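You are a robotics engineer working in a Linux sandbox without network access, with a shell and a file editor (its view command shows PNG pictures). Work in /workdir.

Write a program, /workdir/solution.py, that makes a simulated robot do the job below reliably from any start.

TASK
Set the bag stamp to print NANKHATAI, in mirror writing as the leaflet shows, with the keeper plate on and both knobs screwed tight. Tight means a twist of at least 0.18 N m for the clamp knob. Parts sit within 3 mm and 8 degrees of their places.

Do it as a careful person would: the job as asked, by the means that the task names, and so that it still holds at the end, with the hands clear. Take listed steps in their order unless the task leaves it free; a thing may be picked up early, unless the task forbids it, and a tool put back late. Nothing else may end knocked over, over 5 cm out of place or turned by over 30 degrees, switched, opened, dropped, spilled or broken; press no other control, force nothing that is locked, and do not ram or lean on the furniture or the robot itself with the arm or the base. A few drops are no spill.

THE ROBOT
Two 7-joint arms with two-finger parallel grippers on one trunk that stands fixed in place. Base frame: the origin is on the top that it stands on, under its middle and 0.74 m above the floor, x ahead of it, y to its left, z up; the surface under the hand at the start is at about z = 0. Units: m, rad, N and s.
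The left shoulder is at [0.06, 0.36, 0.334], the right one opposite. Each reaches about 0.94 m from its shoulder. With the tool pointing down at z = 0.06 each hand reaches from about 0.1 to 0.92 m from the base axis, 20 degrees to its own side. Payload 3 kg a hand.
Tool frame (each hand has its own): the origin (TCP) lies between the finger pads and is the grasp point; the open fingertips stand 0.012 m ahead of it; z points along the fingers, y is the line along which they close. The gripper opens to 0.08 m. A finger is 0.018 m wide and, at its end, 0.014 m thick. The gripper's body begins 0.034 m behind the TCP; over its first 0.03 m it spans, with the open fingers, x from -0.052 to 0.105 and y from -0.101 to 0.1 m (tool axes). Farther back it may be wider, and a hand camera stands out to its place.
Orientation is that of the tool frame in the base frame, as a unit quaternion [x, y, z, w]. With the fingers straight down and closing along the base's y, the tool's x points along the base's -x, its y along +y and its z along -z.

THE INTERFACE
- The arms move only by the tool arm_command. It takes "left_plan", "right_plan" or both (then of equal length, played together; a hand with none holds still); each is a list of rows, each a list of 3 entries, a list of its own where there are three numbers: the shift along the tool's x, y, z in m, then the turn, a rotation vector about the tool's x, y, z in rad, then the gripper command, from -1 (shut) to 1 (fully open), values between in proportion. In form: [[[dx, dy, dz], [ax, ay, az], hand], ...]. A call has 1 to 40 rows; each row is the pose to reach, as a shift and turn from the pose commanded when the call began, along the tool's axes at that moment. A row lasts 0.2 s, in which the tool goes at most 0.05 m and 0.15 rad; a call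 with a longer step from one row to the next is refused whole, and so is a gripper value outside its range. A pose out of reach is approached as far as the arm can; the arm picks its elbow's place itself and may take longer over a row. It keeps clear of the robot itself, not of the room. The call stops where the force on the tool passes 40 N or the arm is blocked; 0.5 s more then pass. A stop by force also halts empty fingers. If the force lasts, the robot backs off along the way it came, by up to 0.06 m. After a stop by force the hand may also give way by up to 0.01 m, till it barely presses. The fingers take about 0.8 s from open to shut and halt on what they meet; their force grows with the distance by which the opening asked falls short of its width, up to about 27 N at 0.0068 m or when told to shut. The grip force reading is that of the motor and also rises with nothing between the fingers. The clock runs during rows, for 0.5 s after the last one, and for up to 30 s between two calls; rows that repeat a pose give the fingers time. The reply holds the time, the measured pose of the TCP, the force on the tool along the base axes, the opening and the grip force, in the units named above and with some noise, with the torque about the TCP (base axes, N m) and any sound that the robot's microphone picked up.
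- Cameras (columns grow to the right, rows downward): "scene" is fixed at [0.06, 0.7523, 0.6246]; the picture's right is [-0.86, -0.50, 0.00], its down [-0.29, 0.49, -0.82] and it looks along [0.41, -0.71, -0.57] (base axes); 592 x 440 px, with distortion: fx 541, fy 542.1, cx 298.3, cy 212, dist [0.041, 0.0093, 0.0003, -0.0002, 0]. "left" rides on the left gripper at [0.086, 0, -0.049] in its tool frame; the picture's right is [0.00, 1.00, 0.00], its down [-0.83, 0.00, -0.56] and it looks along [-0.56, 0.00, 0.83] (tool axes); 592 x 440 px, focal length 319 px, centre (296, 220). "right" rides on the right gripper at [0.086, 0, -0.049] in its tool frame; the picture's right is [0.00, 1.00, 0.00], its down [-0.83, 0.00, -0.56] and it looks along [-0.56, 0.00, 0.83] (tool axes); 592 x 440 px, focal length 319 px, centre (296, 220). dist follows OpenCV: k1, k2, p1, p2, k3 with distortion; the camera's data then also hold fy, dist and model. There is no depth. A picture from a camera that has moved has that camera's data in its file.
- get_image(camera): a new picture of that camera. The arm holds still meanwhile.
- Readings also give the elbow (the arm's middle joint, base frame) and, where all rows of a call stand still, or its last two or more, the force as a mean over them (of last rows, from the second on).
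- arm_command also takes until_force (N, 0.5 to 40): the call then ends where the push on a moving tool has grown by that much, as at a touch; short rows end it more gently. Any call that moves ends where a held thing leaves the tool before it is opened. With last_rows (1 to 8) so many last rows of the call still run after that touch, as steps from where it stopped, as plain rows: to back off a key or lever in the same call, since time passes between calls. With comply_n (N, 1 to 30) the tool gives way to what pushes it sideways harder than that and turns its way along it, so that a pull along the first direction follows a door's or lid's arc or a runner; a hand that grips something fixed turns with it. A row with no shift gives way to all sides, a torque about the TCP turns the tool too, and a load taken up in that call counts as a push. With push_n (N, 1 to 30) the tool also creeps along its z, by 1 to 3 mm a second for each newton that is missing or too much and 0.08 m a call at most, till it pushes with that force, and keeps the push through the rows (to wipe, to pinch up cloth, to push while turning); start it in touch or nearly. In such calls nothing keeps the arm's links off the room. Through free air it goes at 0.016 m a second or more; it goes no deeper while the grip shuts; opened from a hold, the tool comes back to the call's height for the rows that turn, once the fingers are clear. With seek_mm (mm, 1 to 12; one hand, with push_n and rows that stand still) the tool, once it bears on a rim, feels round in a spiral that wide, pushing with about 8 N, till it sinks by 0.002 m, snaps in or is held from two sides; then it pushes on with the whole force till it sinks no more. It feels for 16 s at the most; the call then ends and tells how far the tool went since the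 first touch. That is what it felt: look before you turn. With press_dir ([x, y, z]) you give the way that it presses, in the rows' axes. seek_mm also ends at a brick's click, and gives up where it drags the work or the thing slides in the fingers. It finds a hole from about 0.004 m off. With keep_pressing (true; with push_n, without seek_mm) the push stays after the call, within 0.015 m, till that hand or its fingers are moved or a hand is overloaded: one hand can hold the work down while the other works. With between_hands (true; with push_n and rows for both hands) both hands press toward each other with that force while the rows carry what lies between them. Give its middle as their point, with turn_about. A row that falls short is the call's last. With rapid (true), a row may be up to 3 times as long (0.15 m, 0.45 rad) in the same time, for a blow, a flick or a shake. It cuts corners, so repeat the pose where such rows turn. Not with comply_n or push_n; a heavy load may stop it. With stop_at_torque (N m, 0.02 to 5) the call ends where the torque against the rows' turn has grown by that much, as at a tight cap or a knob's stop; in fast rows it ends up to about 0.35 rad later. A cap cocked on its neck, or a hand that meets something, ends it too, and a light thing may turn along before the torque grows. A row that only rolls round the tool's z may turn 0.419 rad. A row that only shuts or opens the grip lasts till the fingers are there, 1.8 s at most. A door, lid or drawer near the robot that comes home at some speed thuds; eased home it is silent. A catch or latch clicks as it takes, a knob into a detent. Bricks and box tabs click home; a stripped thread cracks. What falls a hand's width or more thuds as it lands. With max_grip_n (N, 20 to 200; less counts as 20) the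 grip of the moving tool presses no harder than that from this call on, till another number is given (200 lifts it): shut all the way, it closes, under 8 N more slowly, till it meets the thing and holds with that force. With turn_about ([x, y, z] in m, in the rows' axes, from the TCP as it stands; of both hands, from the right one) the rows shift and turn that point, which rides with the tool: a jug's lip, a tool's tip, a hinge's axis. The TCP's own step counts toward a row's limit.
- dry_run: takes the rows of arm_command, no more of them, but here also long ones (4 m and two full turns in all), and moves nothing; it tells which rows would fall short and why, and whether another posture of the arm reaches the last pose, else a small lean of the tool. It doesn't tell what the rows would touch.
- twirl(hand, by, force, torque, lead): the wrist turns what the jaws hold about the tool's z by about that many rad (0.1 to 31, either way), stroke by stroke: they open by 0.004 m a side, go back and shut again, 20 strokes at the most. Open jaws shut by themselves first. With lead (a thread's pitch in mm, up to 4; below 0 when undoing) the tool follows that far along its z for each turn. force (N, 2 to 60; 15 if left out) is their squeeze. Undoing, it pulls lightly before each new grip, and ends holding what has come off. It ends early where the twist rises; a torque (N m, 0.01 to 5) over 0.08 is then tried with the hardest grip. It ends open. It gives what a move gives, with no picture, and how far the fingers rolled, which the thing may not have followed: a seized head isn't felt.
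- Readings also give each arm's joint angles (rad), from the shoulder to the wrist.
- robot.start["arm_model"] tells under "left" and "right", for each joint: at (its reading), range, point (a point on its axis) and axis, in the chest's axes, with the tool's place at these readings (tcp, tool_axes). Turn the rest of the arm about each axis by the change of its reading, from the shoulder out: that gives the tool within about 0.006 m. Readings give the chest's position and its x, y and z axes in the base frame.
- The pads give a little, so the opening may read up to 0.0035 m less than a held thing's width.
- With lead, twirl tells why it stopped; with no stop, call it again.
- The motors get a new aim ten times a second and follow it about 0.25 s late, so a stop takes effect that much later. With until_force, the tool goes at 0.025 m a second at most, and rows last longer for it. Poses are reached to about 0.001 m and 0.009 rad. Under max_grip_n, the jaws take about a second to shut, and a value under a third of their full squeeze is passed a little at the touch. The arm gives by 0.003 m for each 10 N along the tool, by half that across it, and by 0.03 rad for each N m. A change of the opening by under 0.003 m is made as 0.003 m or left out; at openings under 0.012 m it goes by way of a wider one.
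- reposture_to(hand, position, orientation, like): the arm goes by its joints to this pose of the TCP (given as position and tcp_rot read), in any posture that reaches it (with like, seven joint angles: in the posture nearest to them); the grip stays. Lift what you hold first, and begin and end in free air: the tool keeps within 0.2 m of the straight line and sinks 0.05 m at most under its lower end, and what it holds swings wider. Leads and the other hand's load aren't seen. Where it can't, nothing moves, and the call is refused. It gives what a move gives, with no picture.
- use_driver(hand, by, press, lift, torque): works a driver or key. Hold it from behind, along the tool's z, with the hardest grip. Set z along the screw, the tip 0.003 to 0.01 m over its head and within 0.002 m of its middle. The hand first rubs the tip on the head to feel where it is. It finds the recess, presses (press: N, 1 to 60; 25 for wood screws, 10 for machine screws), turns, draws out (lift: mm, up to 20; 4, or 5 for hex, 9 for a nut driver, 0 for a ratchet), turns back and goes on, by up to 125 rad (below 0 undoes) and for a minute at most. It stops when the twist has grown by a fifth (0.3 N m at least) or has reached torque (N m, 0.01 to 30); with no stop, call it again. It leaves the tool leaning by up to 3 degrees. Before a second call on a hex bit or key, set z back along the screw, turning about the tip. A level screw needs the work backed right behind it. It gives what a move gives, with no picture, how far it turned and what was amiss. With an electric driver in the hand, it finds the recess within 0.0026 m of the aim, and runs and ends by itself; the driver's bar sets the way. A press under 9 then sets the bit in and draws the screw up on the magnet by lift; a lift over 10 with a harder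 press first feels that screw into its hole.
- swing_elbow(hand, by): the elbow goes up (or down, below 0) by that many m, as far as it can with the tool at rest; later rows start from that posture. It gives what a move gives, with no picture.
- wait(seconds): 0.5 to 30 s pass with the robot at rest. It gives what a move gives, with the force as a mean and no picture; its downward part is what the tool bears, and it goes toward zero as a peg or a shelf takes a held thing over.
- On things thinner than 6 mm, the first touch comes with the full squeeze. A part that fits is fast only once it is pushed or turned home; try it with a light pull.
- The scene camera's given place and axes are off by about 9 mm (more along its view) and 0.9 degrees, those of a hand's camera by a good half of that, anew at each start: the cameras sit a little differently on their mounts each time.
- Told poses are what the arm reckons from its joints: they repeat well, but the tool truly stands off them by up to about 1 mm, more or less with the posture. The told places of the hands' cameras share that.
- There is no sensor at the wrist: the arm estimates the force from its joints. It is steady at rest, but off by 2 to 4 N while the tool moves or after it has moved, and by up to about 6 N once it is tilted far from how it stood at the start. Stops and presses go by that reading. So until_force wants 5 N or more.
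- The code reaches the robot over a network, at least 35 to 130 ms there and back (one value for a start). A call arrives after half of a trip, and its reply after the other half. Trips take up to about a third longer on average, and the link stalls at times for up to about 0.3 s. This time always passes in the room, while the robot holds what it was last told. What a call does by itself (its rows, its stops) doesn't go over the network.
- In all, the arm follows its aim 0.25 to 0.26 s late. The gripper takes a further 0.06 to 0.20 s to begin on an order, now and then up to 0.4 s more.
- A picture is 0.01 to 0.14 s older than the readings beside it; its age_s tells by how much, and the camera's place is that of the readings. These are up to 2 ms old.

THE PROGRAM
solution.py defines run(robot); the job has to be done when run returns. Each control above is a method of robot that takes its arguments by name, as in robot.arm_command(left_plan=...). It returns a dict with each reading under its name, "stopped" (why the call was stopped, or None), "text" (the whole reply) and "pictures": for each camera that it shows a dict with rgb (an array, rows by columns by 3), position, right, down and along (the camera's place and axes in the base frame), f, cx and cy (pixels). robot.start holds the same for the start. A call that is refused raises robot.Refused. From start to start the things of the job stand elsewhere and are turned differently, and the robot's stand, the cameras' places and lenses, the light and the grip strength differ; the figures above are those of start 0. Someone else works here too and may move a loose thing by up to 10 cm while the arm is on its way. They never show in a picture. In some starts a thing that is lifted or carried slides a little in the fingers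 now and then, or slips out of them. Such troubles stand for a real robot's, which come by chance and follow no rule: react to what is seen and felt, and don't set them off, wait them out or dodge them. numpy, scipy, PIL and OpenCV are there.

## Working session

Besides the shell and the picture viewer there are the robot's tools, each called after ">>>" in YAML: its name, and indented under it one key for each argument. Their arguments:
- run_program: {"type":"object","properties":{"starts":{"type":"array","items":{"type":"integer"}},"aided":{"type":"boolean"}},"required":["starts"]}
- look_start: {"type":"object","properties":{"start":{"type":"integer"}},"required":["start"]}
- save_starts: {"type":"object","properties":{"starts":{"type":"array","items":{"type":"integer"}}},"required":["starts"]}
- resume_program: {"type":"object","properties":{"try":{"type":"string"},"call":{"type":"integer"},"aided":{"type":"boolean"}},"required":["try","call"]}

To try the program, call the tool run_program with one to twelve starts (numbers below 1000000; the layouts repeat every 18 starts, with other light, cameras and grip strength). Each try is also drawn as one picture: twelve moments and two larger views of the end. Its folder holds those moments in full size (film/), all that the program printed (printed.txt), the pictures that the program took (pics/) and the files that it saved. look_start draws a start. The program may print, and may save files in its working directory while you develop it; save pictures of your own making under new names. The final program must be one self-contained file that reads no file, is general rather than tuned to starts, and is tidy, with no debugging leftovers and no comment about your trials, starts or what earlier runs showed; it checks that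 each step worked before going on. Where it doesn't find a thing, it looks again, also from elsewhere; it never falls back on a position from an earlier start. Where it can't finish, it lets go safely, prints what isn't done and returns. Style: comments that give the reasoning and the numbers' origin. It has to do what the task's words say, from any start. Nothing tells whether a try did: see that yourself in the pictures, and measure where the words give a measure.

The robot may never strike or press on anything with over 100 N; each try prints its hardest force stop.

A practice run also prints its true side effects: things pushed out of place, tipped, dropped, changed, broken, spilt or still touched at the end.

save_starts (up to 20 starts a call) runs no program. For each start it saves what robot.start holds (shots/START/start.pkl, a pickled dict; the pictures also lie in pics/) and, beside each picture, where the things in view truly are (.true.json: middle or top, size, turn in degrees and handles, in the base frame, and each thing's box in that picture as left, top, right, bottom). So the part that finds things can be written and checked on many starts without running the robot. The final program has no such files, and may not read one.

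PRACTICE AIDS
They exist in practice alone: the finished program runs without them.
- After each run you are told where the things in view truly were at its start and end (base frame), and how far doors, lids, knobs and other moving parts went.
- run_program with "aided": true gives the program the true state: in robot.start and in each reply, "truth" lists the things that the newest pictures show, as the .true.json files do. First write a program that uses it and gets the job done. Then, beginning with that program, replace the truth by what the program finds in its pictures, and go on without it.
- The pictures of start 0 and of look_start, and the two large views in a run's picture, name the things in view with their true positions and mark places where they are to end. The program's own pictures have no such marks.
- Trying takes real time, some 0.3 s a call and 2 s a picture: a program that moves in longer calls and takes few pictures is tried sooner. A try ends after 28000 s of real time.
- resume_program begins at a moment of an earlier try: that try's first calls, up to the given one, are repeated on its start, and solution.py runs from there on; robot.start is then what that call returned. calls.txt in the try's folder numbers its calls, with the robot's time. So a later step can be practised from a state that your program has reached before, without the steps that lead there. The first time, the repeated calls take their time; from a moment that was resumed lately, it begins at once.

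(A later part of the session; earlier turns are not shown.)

```bash
cd /workdir; cat dev/p5_task.py
```

```text
# ----------------------------------------------------------------------------------------------
# The job
# ----------------------------------------------------------------------------------------------

TOUCH = 7           # N: a contact, as against the 2 to 4 N that the force reading is off in motion
TORQUE = 0.3        # N m: well over the 0.18 asked for, since the wrist only estimates it
THREAD = 0.006      # a knob meets the thread this far above its seat,
LEAD = 0.001        # and sinks by this much a turn
KNOB_GRIP = 0.014   # the TCP's height over that seat: the fingertips then clear the plate by 2 mm
SPARES = "LE"
ALL_ROUND = np.arange(0, 360, 30) * DEG


@dataclass(eq=False)
class Place:
    """Where a part goes, in the holder's frame.

    `jam` is how far above its seat a part may stop and still have gone in; a part that sits on top
    of the dividers, the letters or the stud stops at least 2 mm higher.
    """
    name: str
    shape: Shape
    seats: list
    jam: float

    def takes(self, thing):
        return thing.shape is self.shape and (thing.upright or self.shape is PLATE)


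def places():
    both_ways = lambda T: [T, T @ HALF_TURN]
    letters = [Place(f"letter {k + 1} ({letter})", BLOCKS[letter],
                     both_ways(pocket(k))[:1 + (letter in SAME_UPSIDE_DOWN)], 0.006)
               for k, letter in enumerate(WORD)]
    plate = Place("the keeper plate", PLATE, both_ways(shift(z=HOLDER_TOP * MM)), 0.011)
    knobs = [Place(f"knob {k + 1}", KNOB, [shift(x * MM, 0, (HOLDER_TOP + PLATE_TOP) * MM + THREAD)], 0.003)
             for k, x in enumerate((STUD_X, -STUD_X))]
    return letters + [plate] + knobs


def viewpoint(point, distance, yaw, tilt):
    """The tool pose from which the hand camera looks at the point, this far off the vertical."""
    R = spin(2, yaw) @ DOWN @ spin(1, CAMERA_LEAN - tilt)
    return shift(*(np.array(point) - carry(R @ MOUNT, [0, 0, distance]))) @ R


class Job:
    def __init__(self, robot):
        self.robot, self.scene = robot, Scene()
        self.planner = Planner(self.scene)
        self.left, self.right = (Arm(robot, name, self.scene) for name in ("left", "right"))
        self.left.other, self.right.other = self.right, self.left
        self.cameras = {"left": Camera(), "right": Camera()}
        self.arm = self.left        # the one at work; the other waits aside
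        self.carried = None         # the thing in its hand,
        self.held = None            # and that thing's pose in tool axes
        self.missed = []            # points where something was lost sight of
        self.places, self.tight = places(), []

    # Arms

    def arms_for(self, point):
        return (self.left, self.right) if point[1] > -0.04 else (self.right, self.left)

    def park(self, arm):
        side = np.sign(arm.chain.shoulder[1])
        aside = shift(0.34, 0.52 * side, 0.42) @ spin(2, 0.5 * side) @ DOWN
        if apart(arm.T, aside)[0] > 0.01:
            arm.go([aside])

    def use(self, arm):
        self.arm = arm.other
        self.park(arm.other)
        self.arm = arm

    def lower(self, P):
        """Comes down to the pose P or to a touch. Returns how far above P the tool has stopped."""
        arm = self.arm
        above = lambda: arm.T[2, 3] - P[2, 3]
        # The arm stops a quarter of a second late, so the last 20 mm go at 10 mm a second.
        stopped = above() > 0.024 and arm.move(lifted(P, 0.02), step=0.005, until_force=TOUCH)
        stopped = stopped or arm.move(P, step=0.002, until_force=TOUCH)
        log("lower", stopped, "above %.1f" % (above() / MM), arm.force)  # DEBUG
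        return above()

    def rise(self):
        """Lifts the hand straight up till it and its load are clear of everything on the table."""
        arm = self.arm
        low = (PALM + fingers(arm.width) + arm.load).at(arm.T).corners[..., 2].min()
        if low < HOVER:
            # Slowly at first, so that what the fingers brush isn't dragged along.
            start = arm.aim
            arm.glide(*[lifted(start, by) for by in (0.003, 0.008, 0.016, max(HOVER + 0.005 - low, 0.03))])

    # Looking

    def picture(self):
        # The arm takes about a second after a move to settle within 0.1 mm.
        self.arm.command("wait", seconds=0.5)
        name = self.arm.name
        return View(self.robot.get_image(camera=name)["pictures"][name], self.cameras[name],
                    fingers(self.arm.width))

    def look(self, arm, point, distance, tilt, yaws=ALL_ROUND):
        """A list with a view of the point, from the one of these sides that suits the arm best; an
        empty list if it can take none of them."""
        self.use(arm)
        obstacles, screens = self.scene.obstacles(), self.scene.screens() + STAND
        options = []
        for yaw in yaws:
            P = viewpoint(point, distance, yaw, tilt * DEG)
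            hand = (PALM + fingers(arm.opening) + arm.load).at(P)
            if (hand.gaps(obstacles + CLUTTER).min() > 0.015
                    and not screens.hide((P @ MOUNT)[:3, 3], np.array([point]) + [0, 0, 0.02])[0]):
                options.append((arm.effort([P], obstacles), P))
        for cost, P in sorted(options, key=lambda option: option[0])[:2]:
            try:
                if cost < np.inf:
                    arm.go([P])
                    return [self.picture()]
            except Trouble as trouble:
                print(trouble)
        return []

    def look_twice(self, point, distance, tilts=(8, 36)):
        """Two views of the point from different sides, by whichever arm can take them."""
        views = []
        for arm in (self.arm,) if self.carried else self.arms_for(point):
            for tilt in (*tilts, 22, 45):
                sights = [(view.eye - point) / norm(view.eye - point) for view in views]
                yaws = [yaw for yaw in ALL_ROUND
                        if all(-(viewpoint(point, 1, yaw, tilt * DEG) @ MOUNT)[:3, 2] @ sight < np.cos(33 * DEG)
                               for sight in sights)]
                views += self.look(arm, point, distance, tilt, yaws)
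                if len(views) == 2:
                    return views
        return views

    def overview(self, x=0.36, distance=0.335):
        """Views that cover the whole width of the table from high up."""
        sweep = ((self.left, 0.42), (self.left, 0.18), (self.right, -0.02), (self.right, -0.22), (self.right, -0.42))
        return [view for arm, y in sweep for view in self.look(arm, (x, y, 0), distance, 10, [0])]

    def survey(self):
        """Finds the holder, calibrates the cameras on it, and then finds everything else."""
        scene = self.scene
        for arm in (self.left, self.right):
            arm.glide(shift(z=max(0.38 - arm.T[2, 3], 0)) @ arm.aim, step=0.045)
        views = []
        for x in (0.36, 0.42, 0.3):
            views += self.overview(x)
            scene.holder, scene.leaflet = find_oblong(views, HOLDER, "grey", 133, 26, HOLDER_TOP), find_leaflet(views)
            if scene.holder is not None and scene.leaflet is not None:
                break
        else:
            raise Trouble("the holder or the leaflet is nowhere to be seen")
        # The holder is alike at both ends. As in the leaflet, the letters' tops point away.
        if scene.holder[0, 1] < 0:
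            scene.holder = scene.holder @ HALF_TURN
        for arm in (self.right, self.left):
            self.calibrate(arm, [view for view in views if view.camera is self.cameras[arm.name]])
        scene.map_large_things(views)
        scene.discover(views)

    def calibrate(self, arm, far_views):
        """Views aimed beside the holder's middle tell the camera's roll from the holder's turn."""
        camera = self.cameras[arm.name]
        sides = ((0, 5, 0.2, 0, 0.04), (45, 34, 0.22, -0.04, 0), (90, 30, 0.19, 0.05, 0),
                 (180, 15, 0.2, 0, -0.03), (225, 20, 0.2, 0.04, 0), (270, 10, 0.17, -0.06, 0))
        for _ in range(3):
            T = self.scene.holder
            views = [view for yaw, tilt, distance, x, y in sides for view in self.look(
                arm, carry(T, [x, y, 0.017]), distance, tilt, yaw_of(T) + np.array([yaw, yaw + 15]) * DEG)]
            if len(views) > 3:
                T, share = calibrate(camera, views + far_views, T)
                log("calibrated", arm.name, len(views), share, (inv(MOUNT) @ camera.mount)[:3, 3] / MM, rotvec(inv(MOUNT) @ camera.mount) / DEG, T[:2, 3] / MM, yaw_of(T) / DEG)  # DEBUG
                if share > 0.75:
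                    self.scene.holder = T
                    return
            # The holder may have been moved since the first views.
            camera.mount, far_views = MOUNT, []
            self.find_holder()
        raise Trouble(f"the {arm.name} camera's pictures of the holder don't agree")

    def find_holder(self):
        """Looks for the holder afresh, round where it was."""
        scene = self.scene
        views = self.look_twice(carry(scene.holder, [0, 0, 0.017]), 0.32, (8, 28))
        if any(place.shape is PLATE for place in scene.fitted):
            T = find_plate(views)
        else:
            T = find_oblong(views, HOLDER, "grey", 133, 26, HOLDER_TOP)
        if T is None:
            raise Trouble("the holder is not to be seen")
        turn = wrap(2 * (yaw_of(T) - yaw_of(scene.holder))) / 2
        scene.holder = fit_level(views, HOLDER, flat(*T[:2, 3], 0, yaw_of(scene.holder) + turn), [8, 4, 2])[0]

    def find_plate(self):
        scene = self.scene
        T = find_plate(self.look_twice(scene.plate.middle, 0.3, (8, 30))) if scene.plate else None
        T = find_plate(self.overview()) if T is None else T
        if T is None:
            raise Trouble("the plate is not to be seen")
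        scene.plate = Thing(PLATE, T, sure=True)
        if scene.plate_home is None:
            scene.plate_home = T

    def inspect(self, thing):
        """Looks closely at a thing, and with it at the doubtful ones round it."""
        scene = self.scene
        near = [other.middle for other in scene.doubtful() if norm(other.middle - thing.middle) < 0.08]
        point, looks = thing.middle if thing.looks else np.mean(near + [thing.middle], 0), thing.looks
        thing.sure = False
        scene.update(self.look_twice(point, (0.19, 0.15, 0.22)[looks % 3], ((8, 36), (30, 30), (20, 40))[looks % 3]))
        for other in scene.loose:
            if norm(other.middle - thing.middle) < 0.015:
                other.looks = looks + 1

    def search(self, wide):
        """Looks for missing things: round where they were lost, or else all over the table."""
        scene = self.scene
        while self.missed and not scene.complete():
            point = self.missed.pop()
            scene.update(self.look_twice(np.r_[point[:2], 0.01], 0.27))
        self.missed = []
        for x, y in itertools.product((0.28, 0.48), np.arange(0.5, -0.6, -0.2) if wide else []):
            if not scene.complete():
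                scene.update(self.look(self.arms_for((x, y))[0], (x, y, 0.01), 0.27, 15))

    # Handling

    def take(self, plan):
        """Picks the thing up, after a last look from just above it."""
        arm, thing, scene = plan.arm, plan.thing, self.scene
        log("take", thing, thing.middle, plan)  # DEBUG
        self.use(arm)
        arm.grip(plan.opening)
        P = thing.T @ plan.grasp
        self.planner.failed.append((arm, P))
        arm.go([lifted(P, HOVER), P])
        if not self.check_lying(thing, self.picture()):
            raise Trouble(f"the {thing} isn't where it was")
        P = thing.T @ plan.grasp
        if self.planner.room(thing, [P, lifted(P, 0.02)], plan.opening).max() == np.inf:
            raise Trouble(f"there is no room to take the {thing} that way")
        arm.glide(lifted(P, 0.045))
        thing.sure = False
        if self.lower(P) > 0.002:
            raise Trouble(f"the hand met something over the {thing}")
        # The pads give, so the width reads up to 3.5 mm short.
        if not -0.0035 < arm.grip(0) - plan.width < 0.002:
            arm.grip(plan.opening)
            raise Trouble(f"the fingers didn't shut on the {thing} as they should")
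        self.planner.failed.pop()
        scene.remove(thing)
        self.carried, self.width = thing, plan.width
        self.hold(inv(plan.grasp))
        self.rise()

    def hold(self, held):
        self.held, self.arm.load = held, self.carried.shape.solid.at(held)

    def check_load(self, view):
        """Measures how the thing sits in the hand."""
        if self.arm.width < self.width - 0.004:
            raise Trouble(f"the {self.carried} has slipped out of the hand")
        held, share, hits = fit_held(view, self.carried.shape, self.held)
        log("held", self.carried, round(share, 2), hits, (held - self.held)[:3, 3] / MM, rotvec(held @ inv(self.held)) / DEG)  # DEBUG
        if share > 0.5 and hits > 10:
            self.hold(held)
        return share > 0.5 and hits > 10

    def release(self, T, play):
        """Lets go of the thing, which should then lie at T, and returns a view of it."""
        arm, thing = self.arm, self.carried
        arm.grip(arm.width + play)
        self.carried, arm.load = None, NOTHING
        thing.T, thing.level = T, lowest(T, thing.shape.corners)
        thing.leans, thing.sure, thing.looks = False, False, 0
        self.scene.add(thing)
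        self.rise()
        return self.picture()

    def check_lying(self, thing, view):
        thing.sure = self.scene.still_there(thing, view)
        if not thing.sure:
            self.missed.append(thing.middle)
        return thing.sure

    def put_down(self):
        """Sets the carried thing down on a free place, upright if the grasp allows."""
        arm, thing = self.arm, self.carried
        for _ in range(4):
            self.check_load(self.picture())
            found = self.planner.spot(arm, thing, self.held)
            if found is None:
                raise Trouble(f"there is no place to set the {thing} down")
            P, level = found
            log("put down", thing, P[:3, 3], "tilt", np.arcsin(P[2, 0]) / DEG)  # DEBUG
            self.planner.failed.append((arm, P))
            arm.go([lifted(P, HOVER), P])
            self.planner.failed.pop()
            before = self.held
            self.check_load(self.picture())
            if apart(before, self.held)[1] < 3 * DEG:
                break
        P = shift(z=level - lowest(P @ self.held, thing.shape.corners)) @ P
        self.lower(lifted(P, -0.0015))
        self.check_lying(thing, self.release(settled(thing.shape, arm.T @ self.held, level), PLAY))

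    def check_holder(self, view):
        """Refits the holder in a close view; tells whether it is still there."""
        scene = self.scene
        others = sum((thing.solid for thing in scene.loose), self.arm.load.grown(0.001).at(view.tool))
        T, share, hits = fit_holder(view, scene.stamp(), scene.holder, others)
        log("holder", round(share, 2), hits, (inv(scene.holder) @ T)[:3, 3] / MM, (yaw_of(T) - yaw_of(scene.holder)) / DEG)  # DEBUG
        if share > 0.55 and hits > 40:
            scene.holder = T
        return share > 0.55 and hits > 40

    def press_in(self, P):
        """Lowers the carried part to the tool pose P. Returns how far above that it has stopped.

        The arm is too stiff to slide down a chamfer, so where the part stops on a rim, the hand
        feels round for the hole; the plate may stop twice, on the letters and on the studs.
        """
        arm = self.arm
        above, before = self.lower(lifted(P, -0.001)) - 0.001, np.inf
        while 0.0025 < above < min(before - 0.0015, 0.025):
            arm.move(arm.aim, rest=2, push_n=8, seek_mm=4, press_dir=(-arm.aim[2, :3]).tolist())
            arm.aim, before, above = arm.T, above, arm.T[2, 3] - P[2, 3]
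            log("seek", (inv(P) @ arm.T)[:3, 3] / MM)  # DEBUG
        return above

    def insert(self, place):
        """Brings the carried part over its place, measures both, and lowers it in."""
        arm, thing, scene = self.arm, self.carried, self.scene
        for _ in range(3):
            seats = self.seats(arm, place)
            k = self.planner.seat(arm, thing, seats, self.held)
            if k is None:
                break
            seat = inv(scene.holder) @ seats[k]
            goal = lambda: scene.holder @ seat @ inv(self.held)
            arm.go([lifted(goal(), HOVER), goal()])
            view = self.picture()
            if not self.check_load(view):
                break
            if not self.check_holder(view):
                self.find_holder()
                continue
            P = goal()
            arm.glide(lifted(P, HOVER), lifted(P, 0.04))
            if self.press_in(P) < place.jam:
                # Feeling for the hole may have dragged the holder along.
                scene.holder = shift(*(arm.T - P)[:2, 3]) @ scene.holder
                view = self.release(scene.holder @ seat, 0.008)
                self.check_holder(view)
                thing.T = scene.holder @ seat
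                return self.check_lying(thing, view)
            print(f"{place.name} did not go in")
            self.rise()
        raise Trouble(f"{place.name} won't go in with this grasp")

    def seats(self, arm, place):
        """The poses in which the part may be set in. A knob goes on where its strokes begin."""
        seats = [self.scene.holder @ seat for seat in place.seats]
        if place.shape is not KNOB:
            return seats
        found = self.planner.strokes(arm, self.carried, seats[0][:3, 3] + [0, 0, KNOB_GRIP - THREAD])
        if found is None:
            raise Trouble(f"the {arm.name} hand has no room to turn {place.name}")
        turn = yaw_of(found[0]) - yaw_of(inv(self.held))
        return [flat(*seats[0][:3, 3], turn)]

    def shift_aside(self, things):
        """Stands up or moves the one of these things that is easiest to take; False if none can be."""
        for choice in (0, 1):
            plans = [self.planner.grasp(self.arms_for(thing.middle)[choice], thing) for thing in things]
            if any(plans):
                self.take(min(filter(None, plans), key=lambda plan: plan.cost))
                self.put_down()
                return True
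        return False

    # Steps

    def recover(self):
        """Frees the hand after trouble, and sets down what it may still hold."""
        arm = self.arm
        if self.carried and arm.command("wait", seconds=0.5) and arm.width < self.width - 0.004:
            print(f"the {self.carried} was lost on the way")
            self.missed.append(arm.T[:3, 3])
            self.carried, arm.load = None, NOTHING
        self.rise()
        if self.carried:
            self.put_down()

    def advance(self, place):
        """Makes one move toward getting a part into this place."""
        scene = self.scene
        self.search(wide=False)
        doubtful = scene.doubtful()
        if doubtful:
            return self.inspect(min(doubtful, key=lambda thing: norm(thing.middle - self.arm.T[:3, 3])))
        if place.shape is PLATE and not (scene.plate and scene.plate.sure):
            return self.find_plate()
        if scene.note_fitted(place):
            return None
        movable = [thing for thing in scene.loose if not (thing.letter and thing.letter in SPARES)]
        if self.shift_aside([thing for thing in scene.loose if scene.on_holder(thing)]):
            return None
        ready = [thing for thing in scene.loose + [scene.plate] if thing and place.takes(thing)]
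        seats = [] if place.shape is KNOB else [scene.holder @ seat for seat in place.seats]
        for choice in (0, 1):
            plans = [self.planner.grasp(self.arms_for(thing.middle)[choice], thing, seats) for thing in ready]
            if any(plans):
                self.take(min(filter(None, plans), key=lambda plan: plan.cost))
                self.insert(place)
                return scene.note_fitted(place)
        # A part that stands too close to others is moved; one that lies is stood up and then read.
        wanted = ready or [thing for thing in movable if thing.shape.cue == place.shape.cue and not thing.upright]
        neighbours = [thing for thing in movable
                      if any(0 < norm(thing.middle - other.middle) < 0.09 for other in wanted)]
        if self.shift_aside(wanted) or self.shift_aside(neighbours):
            return None
        for thing in scene.loose:
            thing.sure, thing.looks = False, min(thing.looks, 2)
        self.search(wide=True)
        raise Trouble(f"nothing can be taken for {place.name}")

    def persist(self, step, done, aim):
        """Repeats a step till the aim is reached; after trouble it frees the hand and goes on."""
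        troubles = 0
        for _ in range(100):
            try:
                self.recover()
                if done():
                    return
                step()
            except Trouble as trouble:
                print(trouble)
                troubles += 1
                if troubles > 12:
                    break
        raise Trouble(f"could not {aim}")

    def fit(self, place):
        self.persist(lambda: self.advance(place), lambda: place in self.scene.fitted, f"fit {place.name}")

    def measure_knob(self, knob, views):
        """Notes how high a knob stands on its stud; returns its pose as these views show it."""
        scene = self.scene
        T, share, hits = fit_level(views, KNOB, scene.holder @ knob.T, [8, 5, 3, 2, 2], scene.things(knob),
                                   (0.0015, 0.0015, 0.004, 1e-4))
        log("knob", round(share, 2), hits, (inv(scene.holder) @ T)[:3, 3] / MM)  # DEBUG
        if share < 0.5:
            raise Trouble("a knob is not to be seen on its stud")
        knob.T = shift(*knob.T[:2, 3], T[2, 3])
        return T

    def screw(self, place):
        """Turns a knob down, stroke by stroke, till the twist rises; then looks whether it is home."""
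        scene = self.scene
        knob, seat = scene.fitted[place], place.seats[0][:3, 3] - [0, 0, THREAD]
        for arm in self.arm, self.arm.other:
            self.use(arm)
            found = self.planner.strokes(arm, knob, carry(scene.holder, seat + [0, 0, KNOB_GRIP]))
            if found:
                break
        else:
            raise Trouble(f"no hand has room to turn {place.name}")
        P, stroke = found
        arm.grip(KNOB_OPENING)
        arm.go([lifted(P, HOVER), P, P @ spin(2, stroke)])
        view = self.picture()
        if not self.check_holder(view):
            return self.find_holder()
        P[:2, 3] = self.measure_knob(knob, [view])[:2, 3]
        arm.glide(lifted(P, 0.045))
        if self.lower(P) > 0.003:
            raise Trouble(f"the hand met something over {place.name}")
        tight = False
        for _ in range(int(2 * np.pi * (THREAD / LEAD + 2) / stroke)):
            tight = arm.twirl(stroke, TORQUE, LEAD)
            if tight:
                break
            arm.opening = KNOB_OPENING
            arm.glide(arm.aim @ spin(2, -rotvec(inv(P) @ arm.aim)[2]), P, turn=0.4)
        self.rise()
        views = [self.picture()]
        self.check_holder(views[0])
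        self.measure_knob(knob, views)
        if tight and knob.T[2, 3] < seat[2] + 0.0015:
            self.tight.append(place)
        else:
            raise Trouble(f"{place.name} is not home yet")

    def tighten(self, place):
        self.persist(lambda: self.screw(place), lambda: place in self.tight, f"tighten {place.name}")

    def work(self):
        self.survey()
        for place in self.places:
            self.fit(place)
            log(place.name, "is on")  # DEBUG
            if place.shape is KNOB:
                self.tighten(place)

    def finish(self):
        """Lets go, takes the hands clear and tells what is not done."""
        for step in (self.recover, lambda: self.park(self.arm)):
            try:
                step()
            except Trouble as trouble:
                print(trouble)
        missing = [f"{place.name} is not {'tight' if place in self.scene.fitted else 'on'}"
                   for place in self.places
                   if place not in (self.tight if place.shape is KNOB else self.scene.fitted)]
        print("Not done: " + "; ".join(missing) if missing else f"The stamp is set to print {WORD}.")


def run(robot):
    job = Job(robot)
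    try:
        job.work()
    except Trouble as trouble:
        print(trouble)
    job.finish()
```

```bash
cd /workdir; cat dev/p2_vision.py
```

```text
# ----------------------------------------------------------------------------------------------
# Pictures
# ----------------------------------------------------------------------------------------------

# Where the hand camera is said to sit; its axes are the picture's right, down and along.
CAMERA_LEAN = 34.2 * DEG
MOUNT = shift(0.086, 0, -0.0485) @ spin(1, -CAMERA_LEAN) @ spin(2, np.pi / 2)


def ramp(x, zero, one):
    return np.clip((x - zero) / (one - zero), 0, 1).astype(np.float32)


def blur(image, sigma):
    return cv2.GaussianBlur(image, (0, 0), sigma)


def sample(image, px):
    """The image at these (column, row) places, interpolated."""
    px = np.asarray(px, np.float32)
    grid = px.reshape(len(px), -1, 2)
    out = cv2.remap(image, grid, None, cv2.INTER_LINEAR, borderMode=cv2.BORDER_REPLICATE)
    return out.reshape(px.shape[:-1] + image.shape[2:])


def fixed(px):
    """Pixel places in sixteenths, as OpenCV draws them."""
    return np.clip(np.rint(px * 16), -1e6, 1e6).astype(np.int32)


def fill_hull(image, px, value):
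    cv2.fillConvexPoly(image, cv2.convexHull(fixed(px)), value, shift=4)


class Camera:
    """What is learnt about a hand camera: where it really sits, and how it shows the table's wood."""

    def __init__(self):
        self.mount = MOUNT
        self.wood = None


class View:
    """A picture of a hand camera, with maps of how much each pixel looks like each material.

    The maps come from the ratios green/red and blue/green, counted from those of the wood, since
    ratios hardly change with shade. In logs, grey things lie at (0.21, 0.33), the green board at
    (0.55, 0.09), brass at (-0.03, -0.75) and the blocks' cream at (0.10, 0.08). Sunlight shifts
    all of them by up to 0.07, so cream is counted from the wood close by.
    """

    def __init__(self, picture, camera, in_hand):
        self.camera, self.f = camera, picture["f"]
        self.centre = np.array([picture["cx"], picture["cy"]]) - 0.5
        axes = np.column_stack([picture[k] for k in ("right", "down", "along")])
        self.tool = pose(picture["position"], Rotation.from_matrix(axes).as_matrix()) @ inv(MOUNT)
        self.in_hand = in_hand.grown(0.001).at(self.tool)
        self.rgb = blur(picture["rgb"].astype(np.float32), 0.6) + 2
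        self.size = np.array(self.rgb.shape[1::-1])
        r, g, b = np.log(blur(self.rgb, 0.6)).transpose(2, 0, 1)
        u, v = g - r, b - g
        if camera.wood is None:
            wood = (u < -0.1) & (u > -0.6) & (v < -0.2) & (v > -0.7)
            camera.wood = np.median(u[wood]), np.median(v[wood])
        u, v = u - camera.wood[0], v - camera.wood[1]
        red = ramp(u, -0.2, -0.6)
        wood = (np.abs(u) < 0.1) & (np.abs(v) < 0.15)
        light = g - np.median(g[wood] if wood.mean() > 0.03 else g)
        # An opening wider than a block takes the blocks off the wood.
        filled = np.where(blur((u < -0.1).astype(np.float32), 2) > 0.03, 1, blur(u, 2))
        ground = ndimage.grey_opening(filled, 75).clip(-0.1, 0.04)
        grey = ramp(v, 0.08, 0.22) * ramp(u, 0.0, 0.1) * ramp(u, 0.46, 0.36)
        # Where red and cream blend, and where a block's side mirrors the wood in front of
        # something grey, the ratios are those of wood; both count as cream.
        pale = ramp(u - ground, 0.02, 0.06) * ramp(u + v, 0.46, 0.32)
        cream = np.maximum.reduce([pale, ndimage.grey_closing(blur(grey, 1), 61) - grey,
                                   ndimage.grey_dilation(red, 5) * ramp(u + v, 0.3, 0.15)])
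        maps = {
            "wood": wood,
            "grey": grey,
            "dark": grey * ramp(light, -0.1, -0.4),
            "green": ramp(u - 0.62 * v, 0.15, 0.35) * ramp(u, 0.2, 0.4),
            "brass": ramp(v, -0.25, -0.55) * ramp(u, -0.35, -0.2),
            "pale": pale * ramp(g - ndimage.grey_opening(blur(g, 2), 75), 0.05, 0.15),
            "cream": cream * (1 - red),
            "red": red,
        }
        self.maps = {cue: np.uint8(255 * image) for cue, image in maps.items()}

    def amount(self, cue, px):
        """How much these places look like the material, from 0 to 1."""
        return sample(self.maps[cue], px) / np.float32(255)

    @property
    def T(self):
        return self.tool @ self.camera.mount

    @property
    def eye(self):
        return self.T[:3, 3]

    def depth(self, points):
        return (points - self.eye) @ self.T[:3, 2]

    def project(self, points):
        T = self.T
        p = (points - T[:3, 3]) @ T[:3, :3]
        return p[..., :2] / np.maximum(p[..., 2:], 1e-3) * self.f + self.centre

    def on_plane(self, px, z):
        """Where the rays through these pixels meet the level z."""
        px = np.asarray(px, float)
        rays = np.concatenate([(px - self.centre) / self.f, np.ones_like(px[..., :1])], -1)
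        rays = rays @ self.T[:3, :3].T
        return self.eye + rays * (z - self.eye[2]) / np.minimum(rays[..., 2:], -1e-3)

    def shows(self, points, hidden=NOTHING, margin=3):
        """Which points lie in the picture, and not behind the hand or those boxes."""
        px = self.project(points)
        inside = ((px > margin) & (px < self.size - 1 - margin)).all(-1)
        return inside & ~(self.in_hand + hidden).hide(self.eye, points)

    def steepness(self, point):
        """The sine of the angle at which the camera looks down on the point."""
        return (self.eye[2] - point[2]) / norm(self.eye - point)


# ----------------------------------------------------------------------------------------------
# The shapes of the things, in mm as measured in calibrated pictures; z = 0 is their underside
# ----------------------------------------------------------------------------------------------

@dataclass
class Edges:
    """Points along a shape's edges.

    Each has the edge's direction, the normal of the face that it bounds, the normal of a face that
    must be turned away for it to count (or zero), and the map that is high on its face and low
    beside it ("" for any contrast).
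    """
    points: np.ndarray
    along: np.ndarray
    normal: np.ndarray
    averted: np.ndarray
    cue: np.ndarray

    @staticmethod
    def line(a, b, normal, cue="", averted=(0, 0, 0), spacing=2.5):
        """From a to b, which runs counterclockwise round the face; corners are left out."""
        a, b = np.array(a, float), np.array(b, float)
        count = max(1, round(norm(b - a) / spacing))
        points = a + np.outer((np.arange(count) + 0.5) / count, b - a)
        each = lambda v: np.tile(np.array(v, float), (count, 1))
        return Edges(points * MM, each((b - a) / norm(b - a)), each(normal), each(averted),
                     np.full(count, cue, object))

    @staticmethod
    def face(corners, cue="", spacing=2.5):
        """Round a flat face whose corners are given counterclockwise."""
        corners = np.array(corners, float)
        normal = np.cross(corners, np.roll(corners, -1, 0)).sum(0)
        return Edges.join(Edges.line(a, b, normal / norm(normal), cue, spacing=spacing)
                          for a, b in zip(corners, np.roll(corners, -1, 0)))

    @staticmethod
    def prism(outline, z0, z1, cue, spacing=2.5):
        """Where an upright prism of one colour stands out: its top or bottom edge, by the view."""
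        lines, up = [], np.array([0, 0, 1.0])
        for a, b in zip(outline, np.roll(outline, -1, 0)):
            wall = np.cross(np.r_[b - a, 0], up) / norm(b - a)
            for p, q, z, normal, averted in ((a, b, z1, up, wall), (b, a, z1, wall, up),
                                             (a, b, z0, wall, -up)):
                lines.append(Edges.line((*p, z), (*q, z), normal, cue, averted, spacing))
        return Edges.join(lines)

    @staticmethod
    def join(parts):
        return Edges(*map(np.concatenate, zip(*(vars(part).values() for part in parts))))

    def __add__(self, other):
        return Edges.join([self, other])

    def __getitem__(self, which):
        return Edges(*(values[which] for values in vars(self).values()))

    def at(self, T):
        directions = (v @ T[:3, :3].T for v in (self.along, self.normal, self.averted))
        return Edges(carry(T, self.points), *directions, self.cue)


@dataclass
class Shape:
    """Edges to fit, boxes to keep clear of, and convex parts to paint in the colour `cue`.

    A block also has its letter's outlines. `mark` is the point that a blob of colour gives away.
    """
    edges: Edges
    solid: Boxes
    cue: str = ""
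    parts: list = field(default_factory=list)
    glyph: list = field(default_factory=list)
    mark: tuple = (0, 0, 0)

    @property
    def corners(self):
        return np.vstack(self.parts)

    def middle(self, T):
        return carry(T, self.solid.T[:, :3, 3].mean(0))

    def rest(self, T, level):
        """The pose T, raised or lowered till the shape touches that level."""
        return shift(z=level - carry(T, self.corners)[:, 2].min()) @ T


def oblong(x, y):
    return np.array([(-x, -y), (x, -y), (x, y), (-x, y)], float)


def circle(radius, count=24):
    angles = np.arange(count) * 2 * np.pi / count
    return radius * np.c_[np.cos(angles), np.sin(angles)]


def raised(outline, z):
    return np.c_[outline, np.full(len(outline), z)]


def solid_of(*layers):
    """The corners of a convex part, from pairs of an outline and its height."""
    return np.vstack([raised(outline, z) for outline, z in layers]) * MM


WORD = "NANKHATAI"
TYPE_HEIGHT, BODY_TOP, FOOT_TOP = 31, 28, 10

# The mirrored letters as seen from above with their tops toward +y; holes run clockwise.
GLYPHS = {
    "N": [[(-6, -8), (-3.3, -8), (3.4, 1.8), (3.4, -8), (6, -8), (6, 8), (3.3, 8), (-3.4, -1.8),
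           (-3.4, 8), (-6, 8)]],
    "A": [[(-6, -8), (-3.3, -8), (-2.2, -4), (2.2, -4), (3.3, -8), (6, -8), (6, -6.7), (1.3, 8),
           (-1.3, 8), (-6, -6.7)], [(-1.3, -1.4), (0, 2), (1.3, -1.4)]],
    "K": [[(-6, 5.3), (0.8, -0.3), (-6, -6), (-6, -8), (-3.3, -8), (3.4, -2.7), (3.4, -8), (6, -8),
           (6, 8), (3.4, 8), (3.4, 2.5), (-3.3, 8), (-6, 8)]],
    "H": [[(-6, -8), (-3.4, -8), (-3.4, -1.3), (3.4, -1.3), (3.4, -8), (6, -8), (6, 8), (3.4, 8),
           (3.4, 1.3), (-3.4, 1.3), (-3.4, 8), (-6, 8)]],
    "T": [[(-1.3, -8), (1.3, -8), (1.3, 5.5), (6, 5.5), (6, 8), (-6, 8), (-6, 5.5), (-1.3, 5.5)]],
    "I": [oblong(1.3, 8)],
    "L": [[(-6, -8), (6, -8), (6, 8), (3.4, 8), (3.4, -5.5), (-6, -5.5)]],
    "E": [[(-6, -8), (6, -8), (6, 8), (-6, 8), (-6, 5.5), (3.4, 5.5), (3.4, 1.3), (-4, 1.3),
           (-4, -1.3), (3.4, -1.3), (3.4, -5.5), (-6, -5.5)]],
}
SAME_UPSIDE_DOWN = "NHI"
HALF_TURN = spin(2, np.pi)


def block_shape(glyph):
    """A block: a foot 14 x 24 with a chamfer below, a body 14 x 19 with a bevel, and the letter."""
    profile = [(-12, 1.5), (12, 1.5), (12, 10), (9.5, 10), (9.5, 27), (-9.5, 27), (-9.5, 10), (-12, 10)]
    half = Edges.face([(7, y, z) for y, z in profile])
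    for y, z0, z1 in ((12, 1.5, 10), (9.5, 10, 27)):
        half += Edges.face([(7, y, z0), (-7, y, z0), (-7, y, z1), (7, y, z1)])
    for a, b, wall in (((7, 12, 10), (-7, 12, 10), (0, 1, 0)), ((7, 9.5, 27), (-7, 9.5, 27), (0, 1, 0)),
                       ((7, -9.5, 27), (7, 9.5, 27), (1, 0, 0))):
        half += Edges.line(a, b, (0, 0, 1), averted=wall)
    edges = half + half.at(HALF_TURN) + Edges.face(raised(oblong(5.5, 10.5)[::-1], 0))
    glyph = [np.array(outline, float) for outline in glyph]
    for outline in glyph:
        edges += Edges.prism(outline, BODY_TOP, TYPE_HEIGHT, "red", 2.0)
    parts = [solid_of((oblong(5.5, 10.5), 0), (oblong(7, 12), 1.5), (oblong(7, 12), FOOT_TOP)),
             solid_of((oblong(7, 9.5), FOOT_TOP), (oblong(7, 9.5), 27), (oblong(6, 8.5), BODY_TOP))]
    solid = Boxes.mm((-7, 7, -12, 12, 0, FOOT_TOP), (-7, 7, -9.5, 9.5, FOOT_TOP, TYPE_HEIGHT))
    return Shape(edges, solid, "cream", parts, glyph, (0, 0, 0.0295))


BLOCKS = {letter: block_shape(glyph) for letter, glyph in GLYPHS.items()}
BLANK = block_shape([])     # a block whose letter is not known
BEVEL = Edges.face(raised(oblong(6, 8.5), BODY_TOP))    # its upper edge, which only shows close up

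# A knob is a knurled disc with a threaded hole right through and a collar 2 mm high beneath.
KNOB_TOP, RIM, COLLAR, BORE = 12, circle(12.6), circle(7), circle(3.2, 12)
KNOB = Shape(Edges.join(Edges.face(raised(outline, z), spacing=2.0) for outline, z in (
                 (RIM, KNOB_TOP), (BORE, KNOB_TOP), (RIM[::-1], 2), (COLLAR[::-1], 0), (BORE[::-1], 0)))
             + Edges.join(Edges.line((*a, z), (*b, z), np.r_[a + b, 0] / norm(a + b), averted=(0, 0, up))
                          for a, b in zip(RIM, np.roll(RIM, -1, 0)) for z, up in ((2, -1), (KNOB_TOP, 1))),
             Boxes.mm((-12, 12, -5, 5, 0, KNOB_TOP)).at(spin(2, np.arange(4) * np.pi / 4)),
             "dark", [solid_of((COLLAR, 0), (RIM, 2), (RIM, KNOB_TOP))], mark=(0, 0, 0.007))

# The holder has nine pockets 18 mm apart and 10 mm deep between bevelled dividers, and two studs.
HOLDER_TOP, POCKET_FLOOR, PITCH, STUD_X, STUD_TOP = 18, 8, 18, 115, 33
HOLDER = Shape(Edges.face(raised(oblong(133, 26), HOLDER_TOP), "grey", 3.0),
               Boxes.mm((-133, 133, -26, 26, 0, HOLDER_TOP),
                        *[(x - 3, x + 3, -3, 3, HOLDER_TOP, STUD_TOP) for x in (-STUD_X, STUD_X)]))
HOLLOW = Boxes.mm((-133, 133, -26, 26, 0, POCKET_FLOOR),      # the holder without its dividers
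                  *[(x0 * s, x1 * s, y0 * s, y1 * s, 0, HOLDER_TOP) for s in (-1, 1)
                    for x0, x1, y0, y1 in ((-133, 133, 12.5, 26), (79.5, 133, -12.5, 12.5))])
DIVIDERS = Edges.join(Edges.line((x + dx, -10, z), (x + dx, 10, z), normal, spacing=4.0)
                      for x in (np.arange(8) - 3.5) * PITCH
                      for dx, z, normal in ((0.5, 18, (0, 0, 1)), (1.5, 17, (0.7, 0, 0.7))))
POCKETS = Shape(HOLDER.edges + DIVIDERS + DIVIDERS.at(HALF_TURN), HOLLOW)

PLATE_TOP = 4
PLATE = Shape(Edges.prism(oblong(133, 21), 0, PLATE_TOP, "brass", 3.0)
              + Edges.prism(oblong(80.2, 10.3)[::-1], 0, PLATE_TOP, "brass", 2.0),
              Boxes.mm(*[(x0 * s, x1 * s, y0 * s, y1 * s, 0, PLATE_TOP) for s in (-1, 1)
                         for x0, x1, y0, y1 in ((-133, 133, 10.5, 21), (80.5, 133, -10.5, 10.5))]),
              "brass", [solid_of((oblong(133, 21), 0), (oblong(133, 21), PLATE_TOP))])
RESTS = Boxes.mm(*[(x - 5, x + 5, -30, 30, -12, 0) for x in (-70, 70)])   # under the plate at first

MAT = Shape(Edges.prism(oblong(110, 110), 0, 8, "grey", 5.0), Boxes.mm((-110, 110, -110, 110, 0, 8)))
BOARD = Shape(Edges.prism(oblong(140, 85), 0, 8, "green", 5.0), Boxes.mm((-140, 140, -85, 85, 0, 8)))

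# The leaflet is an A3 sheet that leans back by 27 degrees from its foot line, which runs along y.
LEAFLET = Shape(Edges.face([(0, 210, 0), (0, -210, 0), (135, -210, 265), (135, 210, 265)], "grey", 5.0),
                Boxes.mm((0.5, 12, -211, 211, 0, 298)).at(spin(1, 27 * DEG))
                + Boxes.mm((70, 195, -211, 211, 0, 130)))
< truncated lines 318-356 >
... left) / np.maximum(2 * top - left - right, 1e-9)
    good = liked.max(1) > 0.025
    return index[good], (px + found[:, None] * outward)[good], outward[good], len(index)


def fit_edges(views, shape, place, spread, reaches, others=NOTHING):
    """Robust least squares over a few numbers, all starting at 0, that place a shape in pictures.

    place(numbers) gives the shape's pose, or one for each view; spread tells how far off each
    number may be; others are further boxes that hide edges. Returns the numbers, the share of the
    visible edge points that found their edge, and how many did.
    """
    spread = np.asarray(spread, float)
    poses = lambda x: np.broadcast_to(place(x), (len(views), 4, 4))
    x = np.zeros(len(spread))
    for reach in reaches:
        # The shape's own boxes are shrunk a little, so that they don't hide their own edges.
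        inner = shape.solid.grown(-0.001)
        found = [find_edges(view, shape.edges, T, reach, inner.at(T) + others)
                 for view, T in zip(views, poses(x))]

        def misses(x):
            return np.concatenate([
                np.sum((view.project(carry(T, shape.edges.points[index])) - px) * outward, 1)
                for view, T, (index, px, outward, _) in zip(views, poses(x), found)])

        miss = misses(x)
        J = np.column_stack([(misses(x + d) - miss) / 1e-3 for d in np.diag(spread * 1e-3)])
        change = np.zeros(len(x))
        for scale in np.maximum(reach * np.array([1, 0.5, 0.3, 0.2, 0.2]), 0.5):
            # Neighbouring points err alike, so each counts as good to 1.5 px against the spread.
            weight = 1 / (1 + ((miss + J @ change) / scale) ** 2) ** 2 / 1.5 ** 2
            change = -np.linalg.solve(J.T * weight @ J + np.eye(len(x)), J.T * weight @ miss + x / spread)
        x = x + change * spread
    # An edge counts as found within a pixel, or close up within the shapes' own accuracy.
    near = [np.full(len(f[0]), max(1, 0.00055 * view.f / norm(view.eye - T[:3, 3])))
            for view, T, f in zip(views, poses(x), found)]
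    hits = int(np.sum(np.abs(misses(x)) < np.concatenate(near)))
    return x, hits / max(sum(f[3] for f in found), 1), hits


def fit_level(views, shape, T, reaches, others=NOTHING, spread=(0.008, 0.008, 0.0002, 0.1)):
    """Fits a shape that may slide and turn on its support. Returns the pose, share and hits."""
    about = shift(*shape.middle(T))
    place = lambda x: about @ flat(*x) @ inv(about) @ T
    x, share, hits = fit_edges(views, shape, place, spread, reaches, others)
    return place(x), share, hits


def fit_held(view, shape, held):
    """Where a held thing really is, in tool axes; also the share and number of edge points found.

    The pads fix its side and two of its turns. It may have turned about their axis and slid between
    them, above all downward. One view tells little along the line of sight, so the thing is taken
    to sit as before unless a fit that lets it slide is clearly better.
    """
    down = view.tool[2, :3] * [-1, 0, -1]
    down /= norm(down)
    across = np.cross([0, 1, 0], down)
    if shape.cue == "cream":
        shape = replace(shape, edges=shape.edges + BEVEL)
    reaches = [16, 10, 6, 4, 3] if shape is PLATE else [6, 4, 3, 2]     # the plate comes very close

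    def fit(slid, tilted, spread):
        def moved(x):
            slide = (slid + x[0]) * down + x[1] * across + [0, x[2], 0]
            return shift(*slide) @ twist(np.r_[0, 0, 0, x[3:] + [0, tilted, 0]]) @ held

        x, share, hits = fit_edges([view], shape, lambda x: view.tool @ moved(x), spread, reaches)
        return moved(x), share, hits

    quality = lambda found: found[1] * found[2]
    stayed = fit(0, 0, [0.0005, 0.0003, 0.0007, 0.015, 0.005, 0.015])
    slid = max((fit(by, tilt * DEG, [0.003, 0.002, 0.0007, 0.015, 0.06, 0.015])
                for by in (0, 0.003, 0.006, 0.009) for tilt in (0, -4, 4)), key=quality)
    return slid if quality(slid) > 1.25 * quality(stayed) else stayed


def fit_holder(view, shape, T, others):
    """Refits the holder in a close view. Its dividers show several edges side by side, so the fit
    starts from several places along it."""
    spread = (0.003, 0.003, 0.0003, 0.03)
    fits = [fit_level([view], shape, T @ shift(dx * MM, 0, -T[2, 3]), reaches, others, spread)
            for dx, reaches in ((0, [14, 8, 4, 2, 2]), *[(dx, [5, 3, 2, 2]) for dx in (0, -1.2, 1.2, -2.5, 2.5)])]
    return max(fits, key=lambda fit: fit[1] * fit[2])


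def calibrate(camera, views, T):
    """Finds where the camera sits, and the holder with it, from views of it from all sides."""
    def place(x):
        # Moving the camera on its mount looks the same as moving the holder the other way.
        return [view.T @ inv(view.tool @ MOUNT @ twist(x[:6])) @ T @ flat(*x[6:]) for view in views]

    # The mounts are said to be off by some 5 mm, more along the view, and by half a degree.
    spread = [0.005, 0.005, 0.008] + [0.5 * DEG] * 3 + [0.01, 0.01, 1e-5, 0.06]
    camera.mount = MOUNT
    x, share, _ = fit_edges(views, HOLDER, place, spread, [20, 20, 14, 8, 5, 3, 2, 2])
    camera.mount = MOUNT @ twist(x[:6])
    return T @ flat(*x[6:]), share


# ----------------------------------------------------------------------------------------------
# Finding large things in a map of the table
# ----------------------------------------------------------------------------------------------

CELL = 0.004
GRID = np.stack(np.meshgrid(np.arange(0.06, 0.74, CELL), np.arange(-0.68, 0.72, CELL), indexing="ij"), -1)


def table_map(views, cue, z):
    """A map on the level z from above: 1 where the material is, -1 where not, 0 where unseen."""
    points = raised(GRID.reshape(-1, 2), z)
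    total, weights = np.zeros(len(points)), np.full(len(points), 1e-9)
    for view in views:
        weight = view.shows(points) / norm(points - view.eye) ** 6
        px = view.project(points).reshape(GRID.shape)
        total += weight * (sample(blur(view.maps[cue], 1.2), px).ravel() / 127.5 - 1)
        weights += weight
    return (total / weights).reshape(GRID.shape[:2]).astype(np.float32)


def match_map(image, inside, border, yaws):
    """The place and turn at which the map is high in one rectangle and low in the rest of a larger.

    Both are (x0, x1, y0, y1) in mm. Returns x, y, yaw and a score that is 1 for a perfect match.
    """
    half = int(np.hypot(np.abs(border[:2]).max(), np.abs(border[2:]).max()) * MM / CELL) + 1
    offsets = (np.indices((2 * half + 1,) * 2).transpose(1, 2, 0) - half) * CELL / MM
    best = (0, 0, 0, -1)
    for yaw in yaws:
        x, y = (offsets @ rot(2, yaw)[:2, :2]).transpose(2, 0, 1)
        core, whole = ((x > a) & (x < b) & (y > c) & (y < d) for a, b, c, d in (inside, border))
        kernel = (core / core.sum() - (whole & ~core) / (whole & ~core).sum()) / 2
        score = cv2.filter2D(image, -1, kernel, borderType=cv2.BORDER_CONSTANT)
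        if score.max() > best[3]:
            best = (*GRID[np.unravel_index(score.argmax(), score.shape)], yaw, score.max())
    return best


def find_oblong(views, shape, cue, x, y, z):
    """A thing of one colour with these half sizes and its top at z (mm), or None."""
    *place, yaw, score = match_map(table_map(views, cue, z * MM), (-x, x, -y, y),
                                   (-x - 14, x + 14, -y - 14, y + 14), np.arange(0, 180, 3) * DEG)
    top = shape.edges.points[:, 2].max()
    return flat(*place, z * MM - top, yaw) if score > 0.4 else None


def find_plate(views):
    """The plate wherever it lies and however it is tilted, from views from two sides; or None."""
    T = find_oblong(views, PLATE, "brass", 133, 21, 20)
    if T is None:
        return None
    x, share, _ = fit_edges(views, PLATE, lambda x: T @ twist(x), [0.01, 0.01, 0.015, 0.1, 0.1, 0.06],
                            [24, 16, 10, 6, 4, 3, 2, 2])
    return T @ twist(x) if share > 0.45 else None


def find_leaflet(views):
    """The leaflet's foot line: paper behind it, and none before it or to its sides."""
    x, y, yaw, score = match_map(table_map(views, "grey", 0), (0, 50, -212, 212),
                                 (-24, 50, -260, 260), np.arange(-21, 22, 3) * DEG)
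    return flat(x, y, 0, yaw) if score > 0.4 else None


# ----------------------------------------------------------------------------------------------
# Finding blocks and knobs by painting them
# ----------------------------------------------------------------------------------------------

RED_WEIGHT = 2.5    # red is told more surely than cream, whose sides take on the wood's colour


class Patch:
    """A square of a view round a point, `half` mm to each side, at `fine` pixels to the mm.

    `body` and `red` tell for each pixel how it speaks for (1) or against (-1) the shape's colour and
    red; both are 0 outside the picture and behind the hand. `letter` is what it says for a letter's
    field, which need not be red all over.
    """

    def __init__(self, view, point, cue, half, fine):
        self.view, self.size = view, int(2 * half * fine)
        self.scale = fine * view.depth(point) / MM / view.f
        self.origin = view.project(point) - self.size / 2 / self.scale
        px = self.origin + np.stack(np.meshgrid(*[np.arange(self.size)] * 2), -1) / self.scale
        self.seen = ((px > 0) & (px < view.size - 1)).all(-1).astype(np.float32)
        for corners in view.in_hand.corners:
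            fill_hull(self.seen, self.project(corners), 0)
        self.body, self.red = ((2 * view.amount(c, px) - 1) * self.seen for c in (cue, "red"))
        self.letter = np.maximum(RED_WEIGHT * self.red, self.body).clip(min=-0.5)

    def project(self, points):
        return (self.view.project(points) - self.origin) * self.scale

    def paint(self, shape, T):
        """An image that is 1 on the shape's body and 2 on its letter."""
        image = np.zeros((self.size, self.size), np.uint8)

        def letter():
            for z in np.linspace(BODY_TOP, TYPE_HEIGHT, 3):
                outlines = [self.project(carry(T, raised(line, z) * MM)) for line in shape.glyph]
                cv2.fillPoly(image, [fixed(px) for px in outlines], 2, shift=4)

        faces_camera = carry(inv(T), self.view.eye)[2] > BODY_TOP * MM
        if shape.glyph and not faces_camera:
            letter()
        for part in shape.parts:
            fill_hull(image, self.project(carry(T, part)), 1)
        if shape.glyph and faces_camera:
            letter()
        return image

    def evidence(self, shape, T):
        """The sum of what speaks for the shape there, and the number of pixels seen of it."""
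        image = self.paint(shape, T)
        return np.array([self.body[image == 1].sum() + self.letter[image == 2].sum(),
                         self.seen[image > 0].sum() + 1])


LETTER_FIELD = block_shape([oblong(6.5, 8.5)])

# What a blob of each colour may give away: a block's letter, a block whose letter faces away, a knob.
ANY_LETTER = block_shape([oblong(6, 8)])
SOUGHT = {"red": ANY_LETTER, "pale": replace(ANY_LETTER, mark=(0, 0, 0.013)), "dark": KNOB}

# How a thing may lie, and whether it then leans on something. A block stands, lies on its broad
# side, or on its narrow side with the letter 8 degrees down, as its foot is the wider part.
BLOCK_LIES = ([(np.eye(4), False), (spin(1, np.pi / 2), False), (spin(0, 98 * DEG), False),
               (spin(0, np.pi), False)]
              + [(spin(axis, angle * DEG), True) for axis in (0, 1) for angle in (25, 62, 118)]
              + [(spin(1, np.pi / 2) @ spin(2, angle * DEG), True) for angle in (-28, 28)])
KNOB_LIES = [(np.eye(4), False), (spin(0, np.pi / 2), False), (spin(0, 20 * DEG), True),
             (spin(0, 40 * DEG), True)]


def guess_poses(view, px, shape, level):
    """For each way that the thing at this blob may lie, the pose that matches best and whether it
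    leans; the best first."""
    is_block = shape is not KNOB
    patch = Patch(view, view.on_plane(px, level + 0.015), shape.cue, 46 if is_block else 34, 0.8)
    steps = np.array(list(itertools.product(range(-7, 8), repeat=2)))
    moved = np.array([np.roll([patch.body, patch.letter], -step, (2, 1)).ravel() for step in steps])
    guesses = []
    for lie, leans in BLOCK_LIES if is_block else KNOB_LIES:
        poses, paintings = [], []
        for yaw in np.arange(0, 360, 10 if is_block else 30) * DEG:
            T = shape.rest(spin(2, yaw) @ lie, level)
            mark = carry(T, shape.mark)
            poses.append(shift(*view.on_plane(px, mark[2]) - mark) @ T)
            image = patch.paint(shape, poses[-1])
            paintings.append(np.ravel([image == 1, image == 2]))
        scores = np.array(paintings, np.float32) @ moved.T
        k, step = np.unravel_index(scores.argmax(), scores.shape)
        mark = carry(poses[k], shape.mark)
        T = shift(*view.on_plane(px + steps[step] / patch.scale, mark[2]) - mark) @ poses[k]
        guesses.append((scores.max(), T, leans))
    return [guess[1:] for guess in sorted(guesses, key=lambda guess: -guess[0])]


def fit_lying(views, shape, T, level, leans, reaches, others=NOTHING):
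    """Fits a small thing that touches the level; only a leaning one may change its tilt."""
    about, tilt = shift(*shape.middle(T)), 0.2 if leans else 1e-4
    place = lambda x: shape.rest(about @ twist(np.r_[x[:2], 0, x[2:]]) @ inv(about) @ T, level)
    x, share, hits = fit_edges(views, shape, place, [0.003, 0.003, tilt, tilt, 0.15], reaches, others)
    return place(x), share, hits


def read_letter(views, T):
    """The letter whose outline correlates best with the red on a block, and the block's pose with
    that letter's top toward +y; also that correlation and its lead over the next best reading.

    Pictures disagree by up to a millimetre, so each may shift by that much.
    """
    readings = [(letter, turned) for letter in BLOCKS
                for turned in ([T] if letter in SAME_UPSIDE_DOWN else [T, T @ HALF_TURN])]
    scores, weights = np.zeros(len(readings)), 1e-9
    for view in views:
        patch = Patch(view, carry(T, BLANK.mark), "cream", 18, 3)
        field = (patch.paint(LETTER_FIELD, T) == 2) & (patch.seen > 0)
        if field.sum() < 0.7 * (patch.paint(LETTER_FIELD, T) == 2).sum() + 100:
            continue
        drawn = [blur((patch.paint(BLOCKS[letter], turned) == 2).astype(np.float32), patch.scale)[field]
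                 for letter, turned in readings]
        shown = [np.roll(patch.red, step, (0, 1))[field]
                 for step in itertools.product(range(-4, 5), repeat=2)]
        drawn, shown = (a - a.mean(1, keepdims=True) for a in map(np.array, (drawn, shown)))
        weight = field.sum() / patch.scale ** 2
        scores += weight * (drawn @ shown.T / (np.outer(norm(drawn), norm(shown)) + 1e-6)).max(1)
        weights += weight
    second, best = np.argsort(scores)[-2:]
    return *readings[best], scores[best] / weights, (scores[best] - scores[second]) / weights
```

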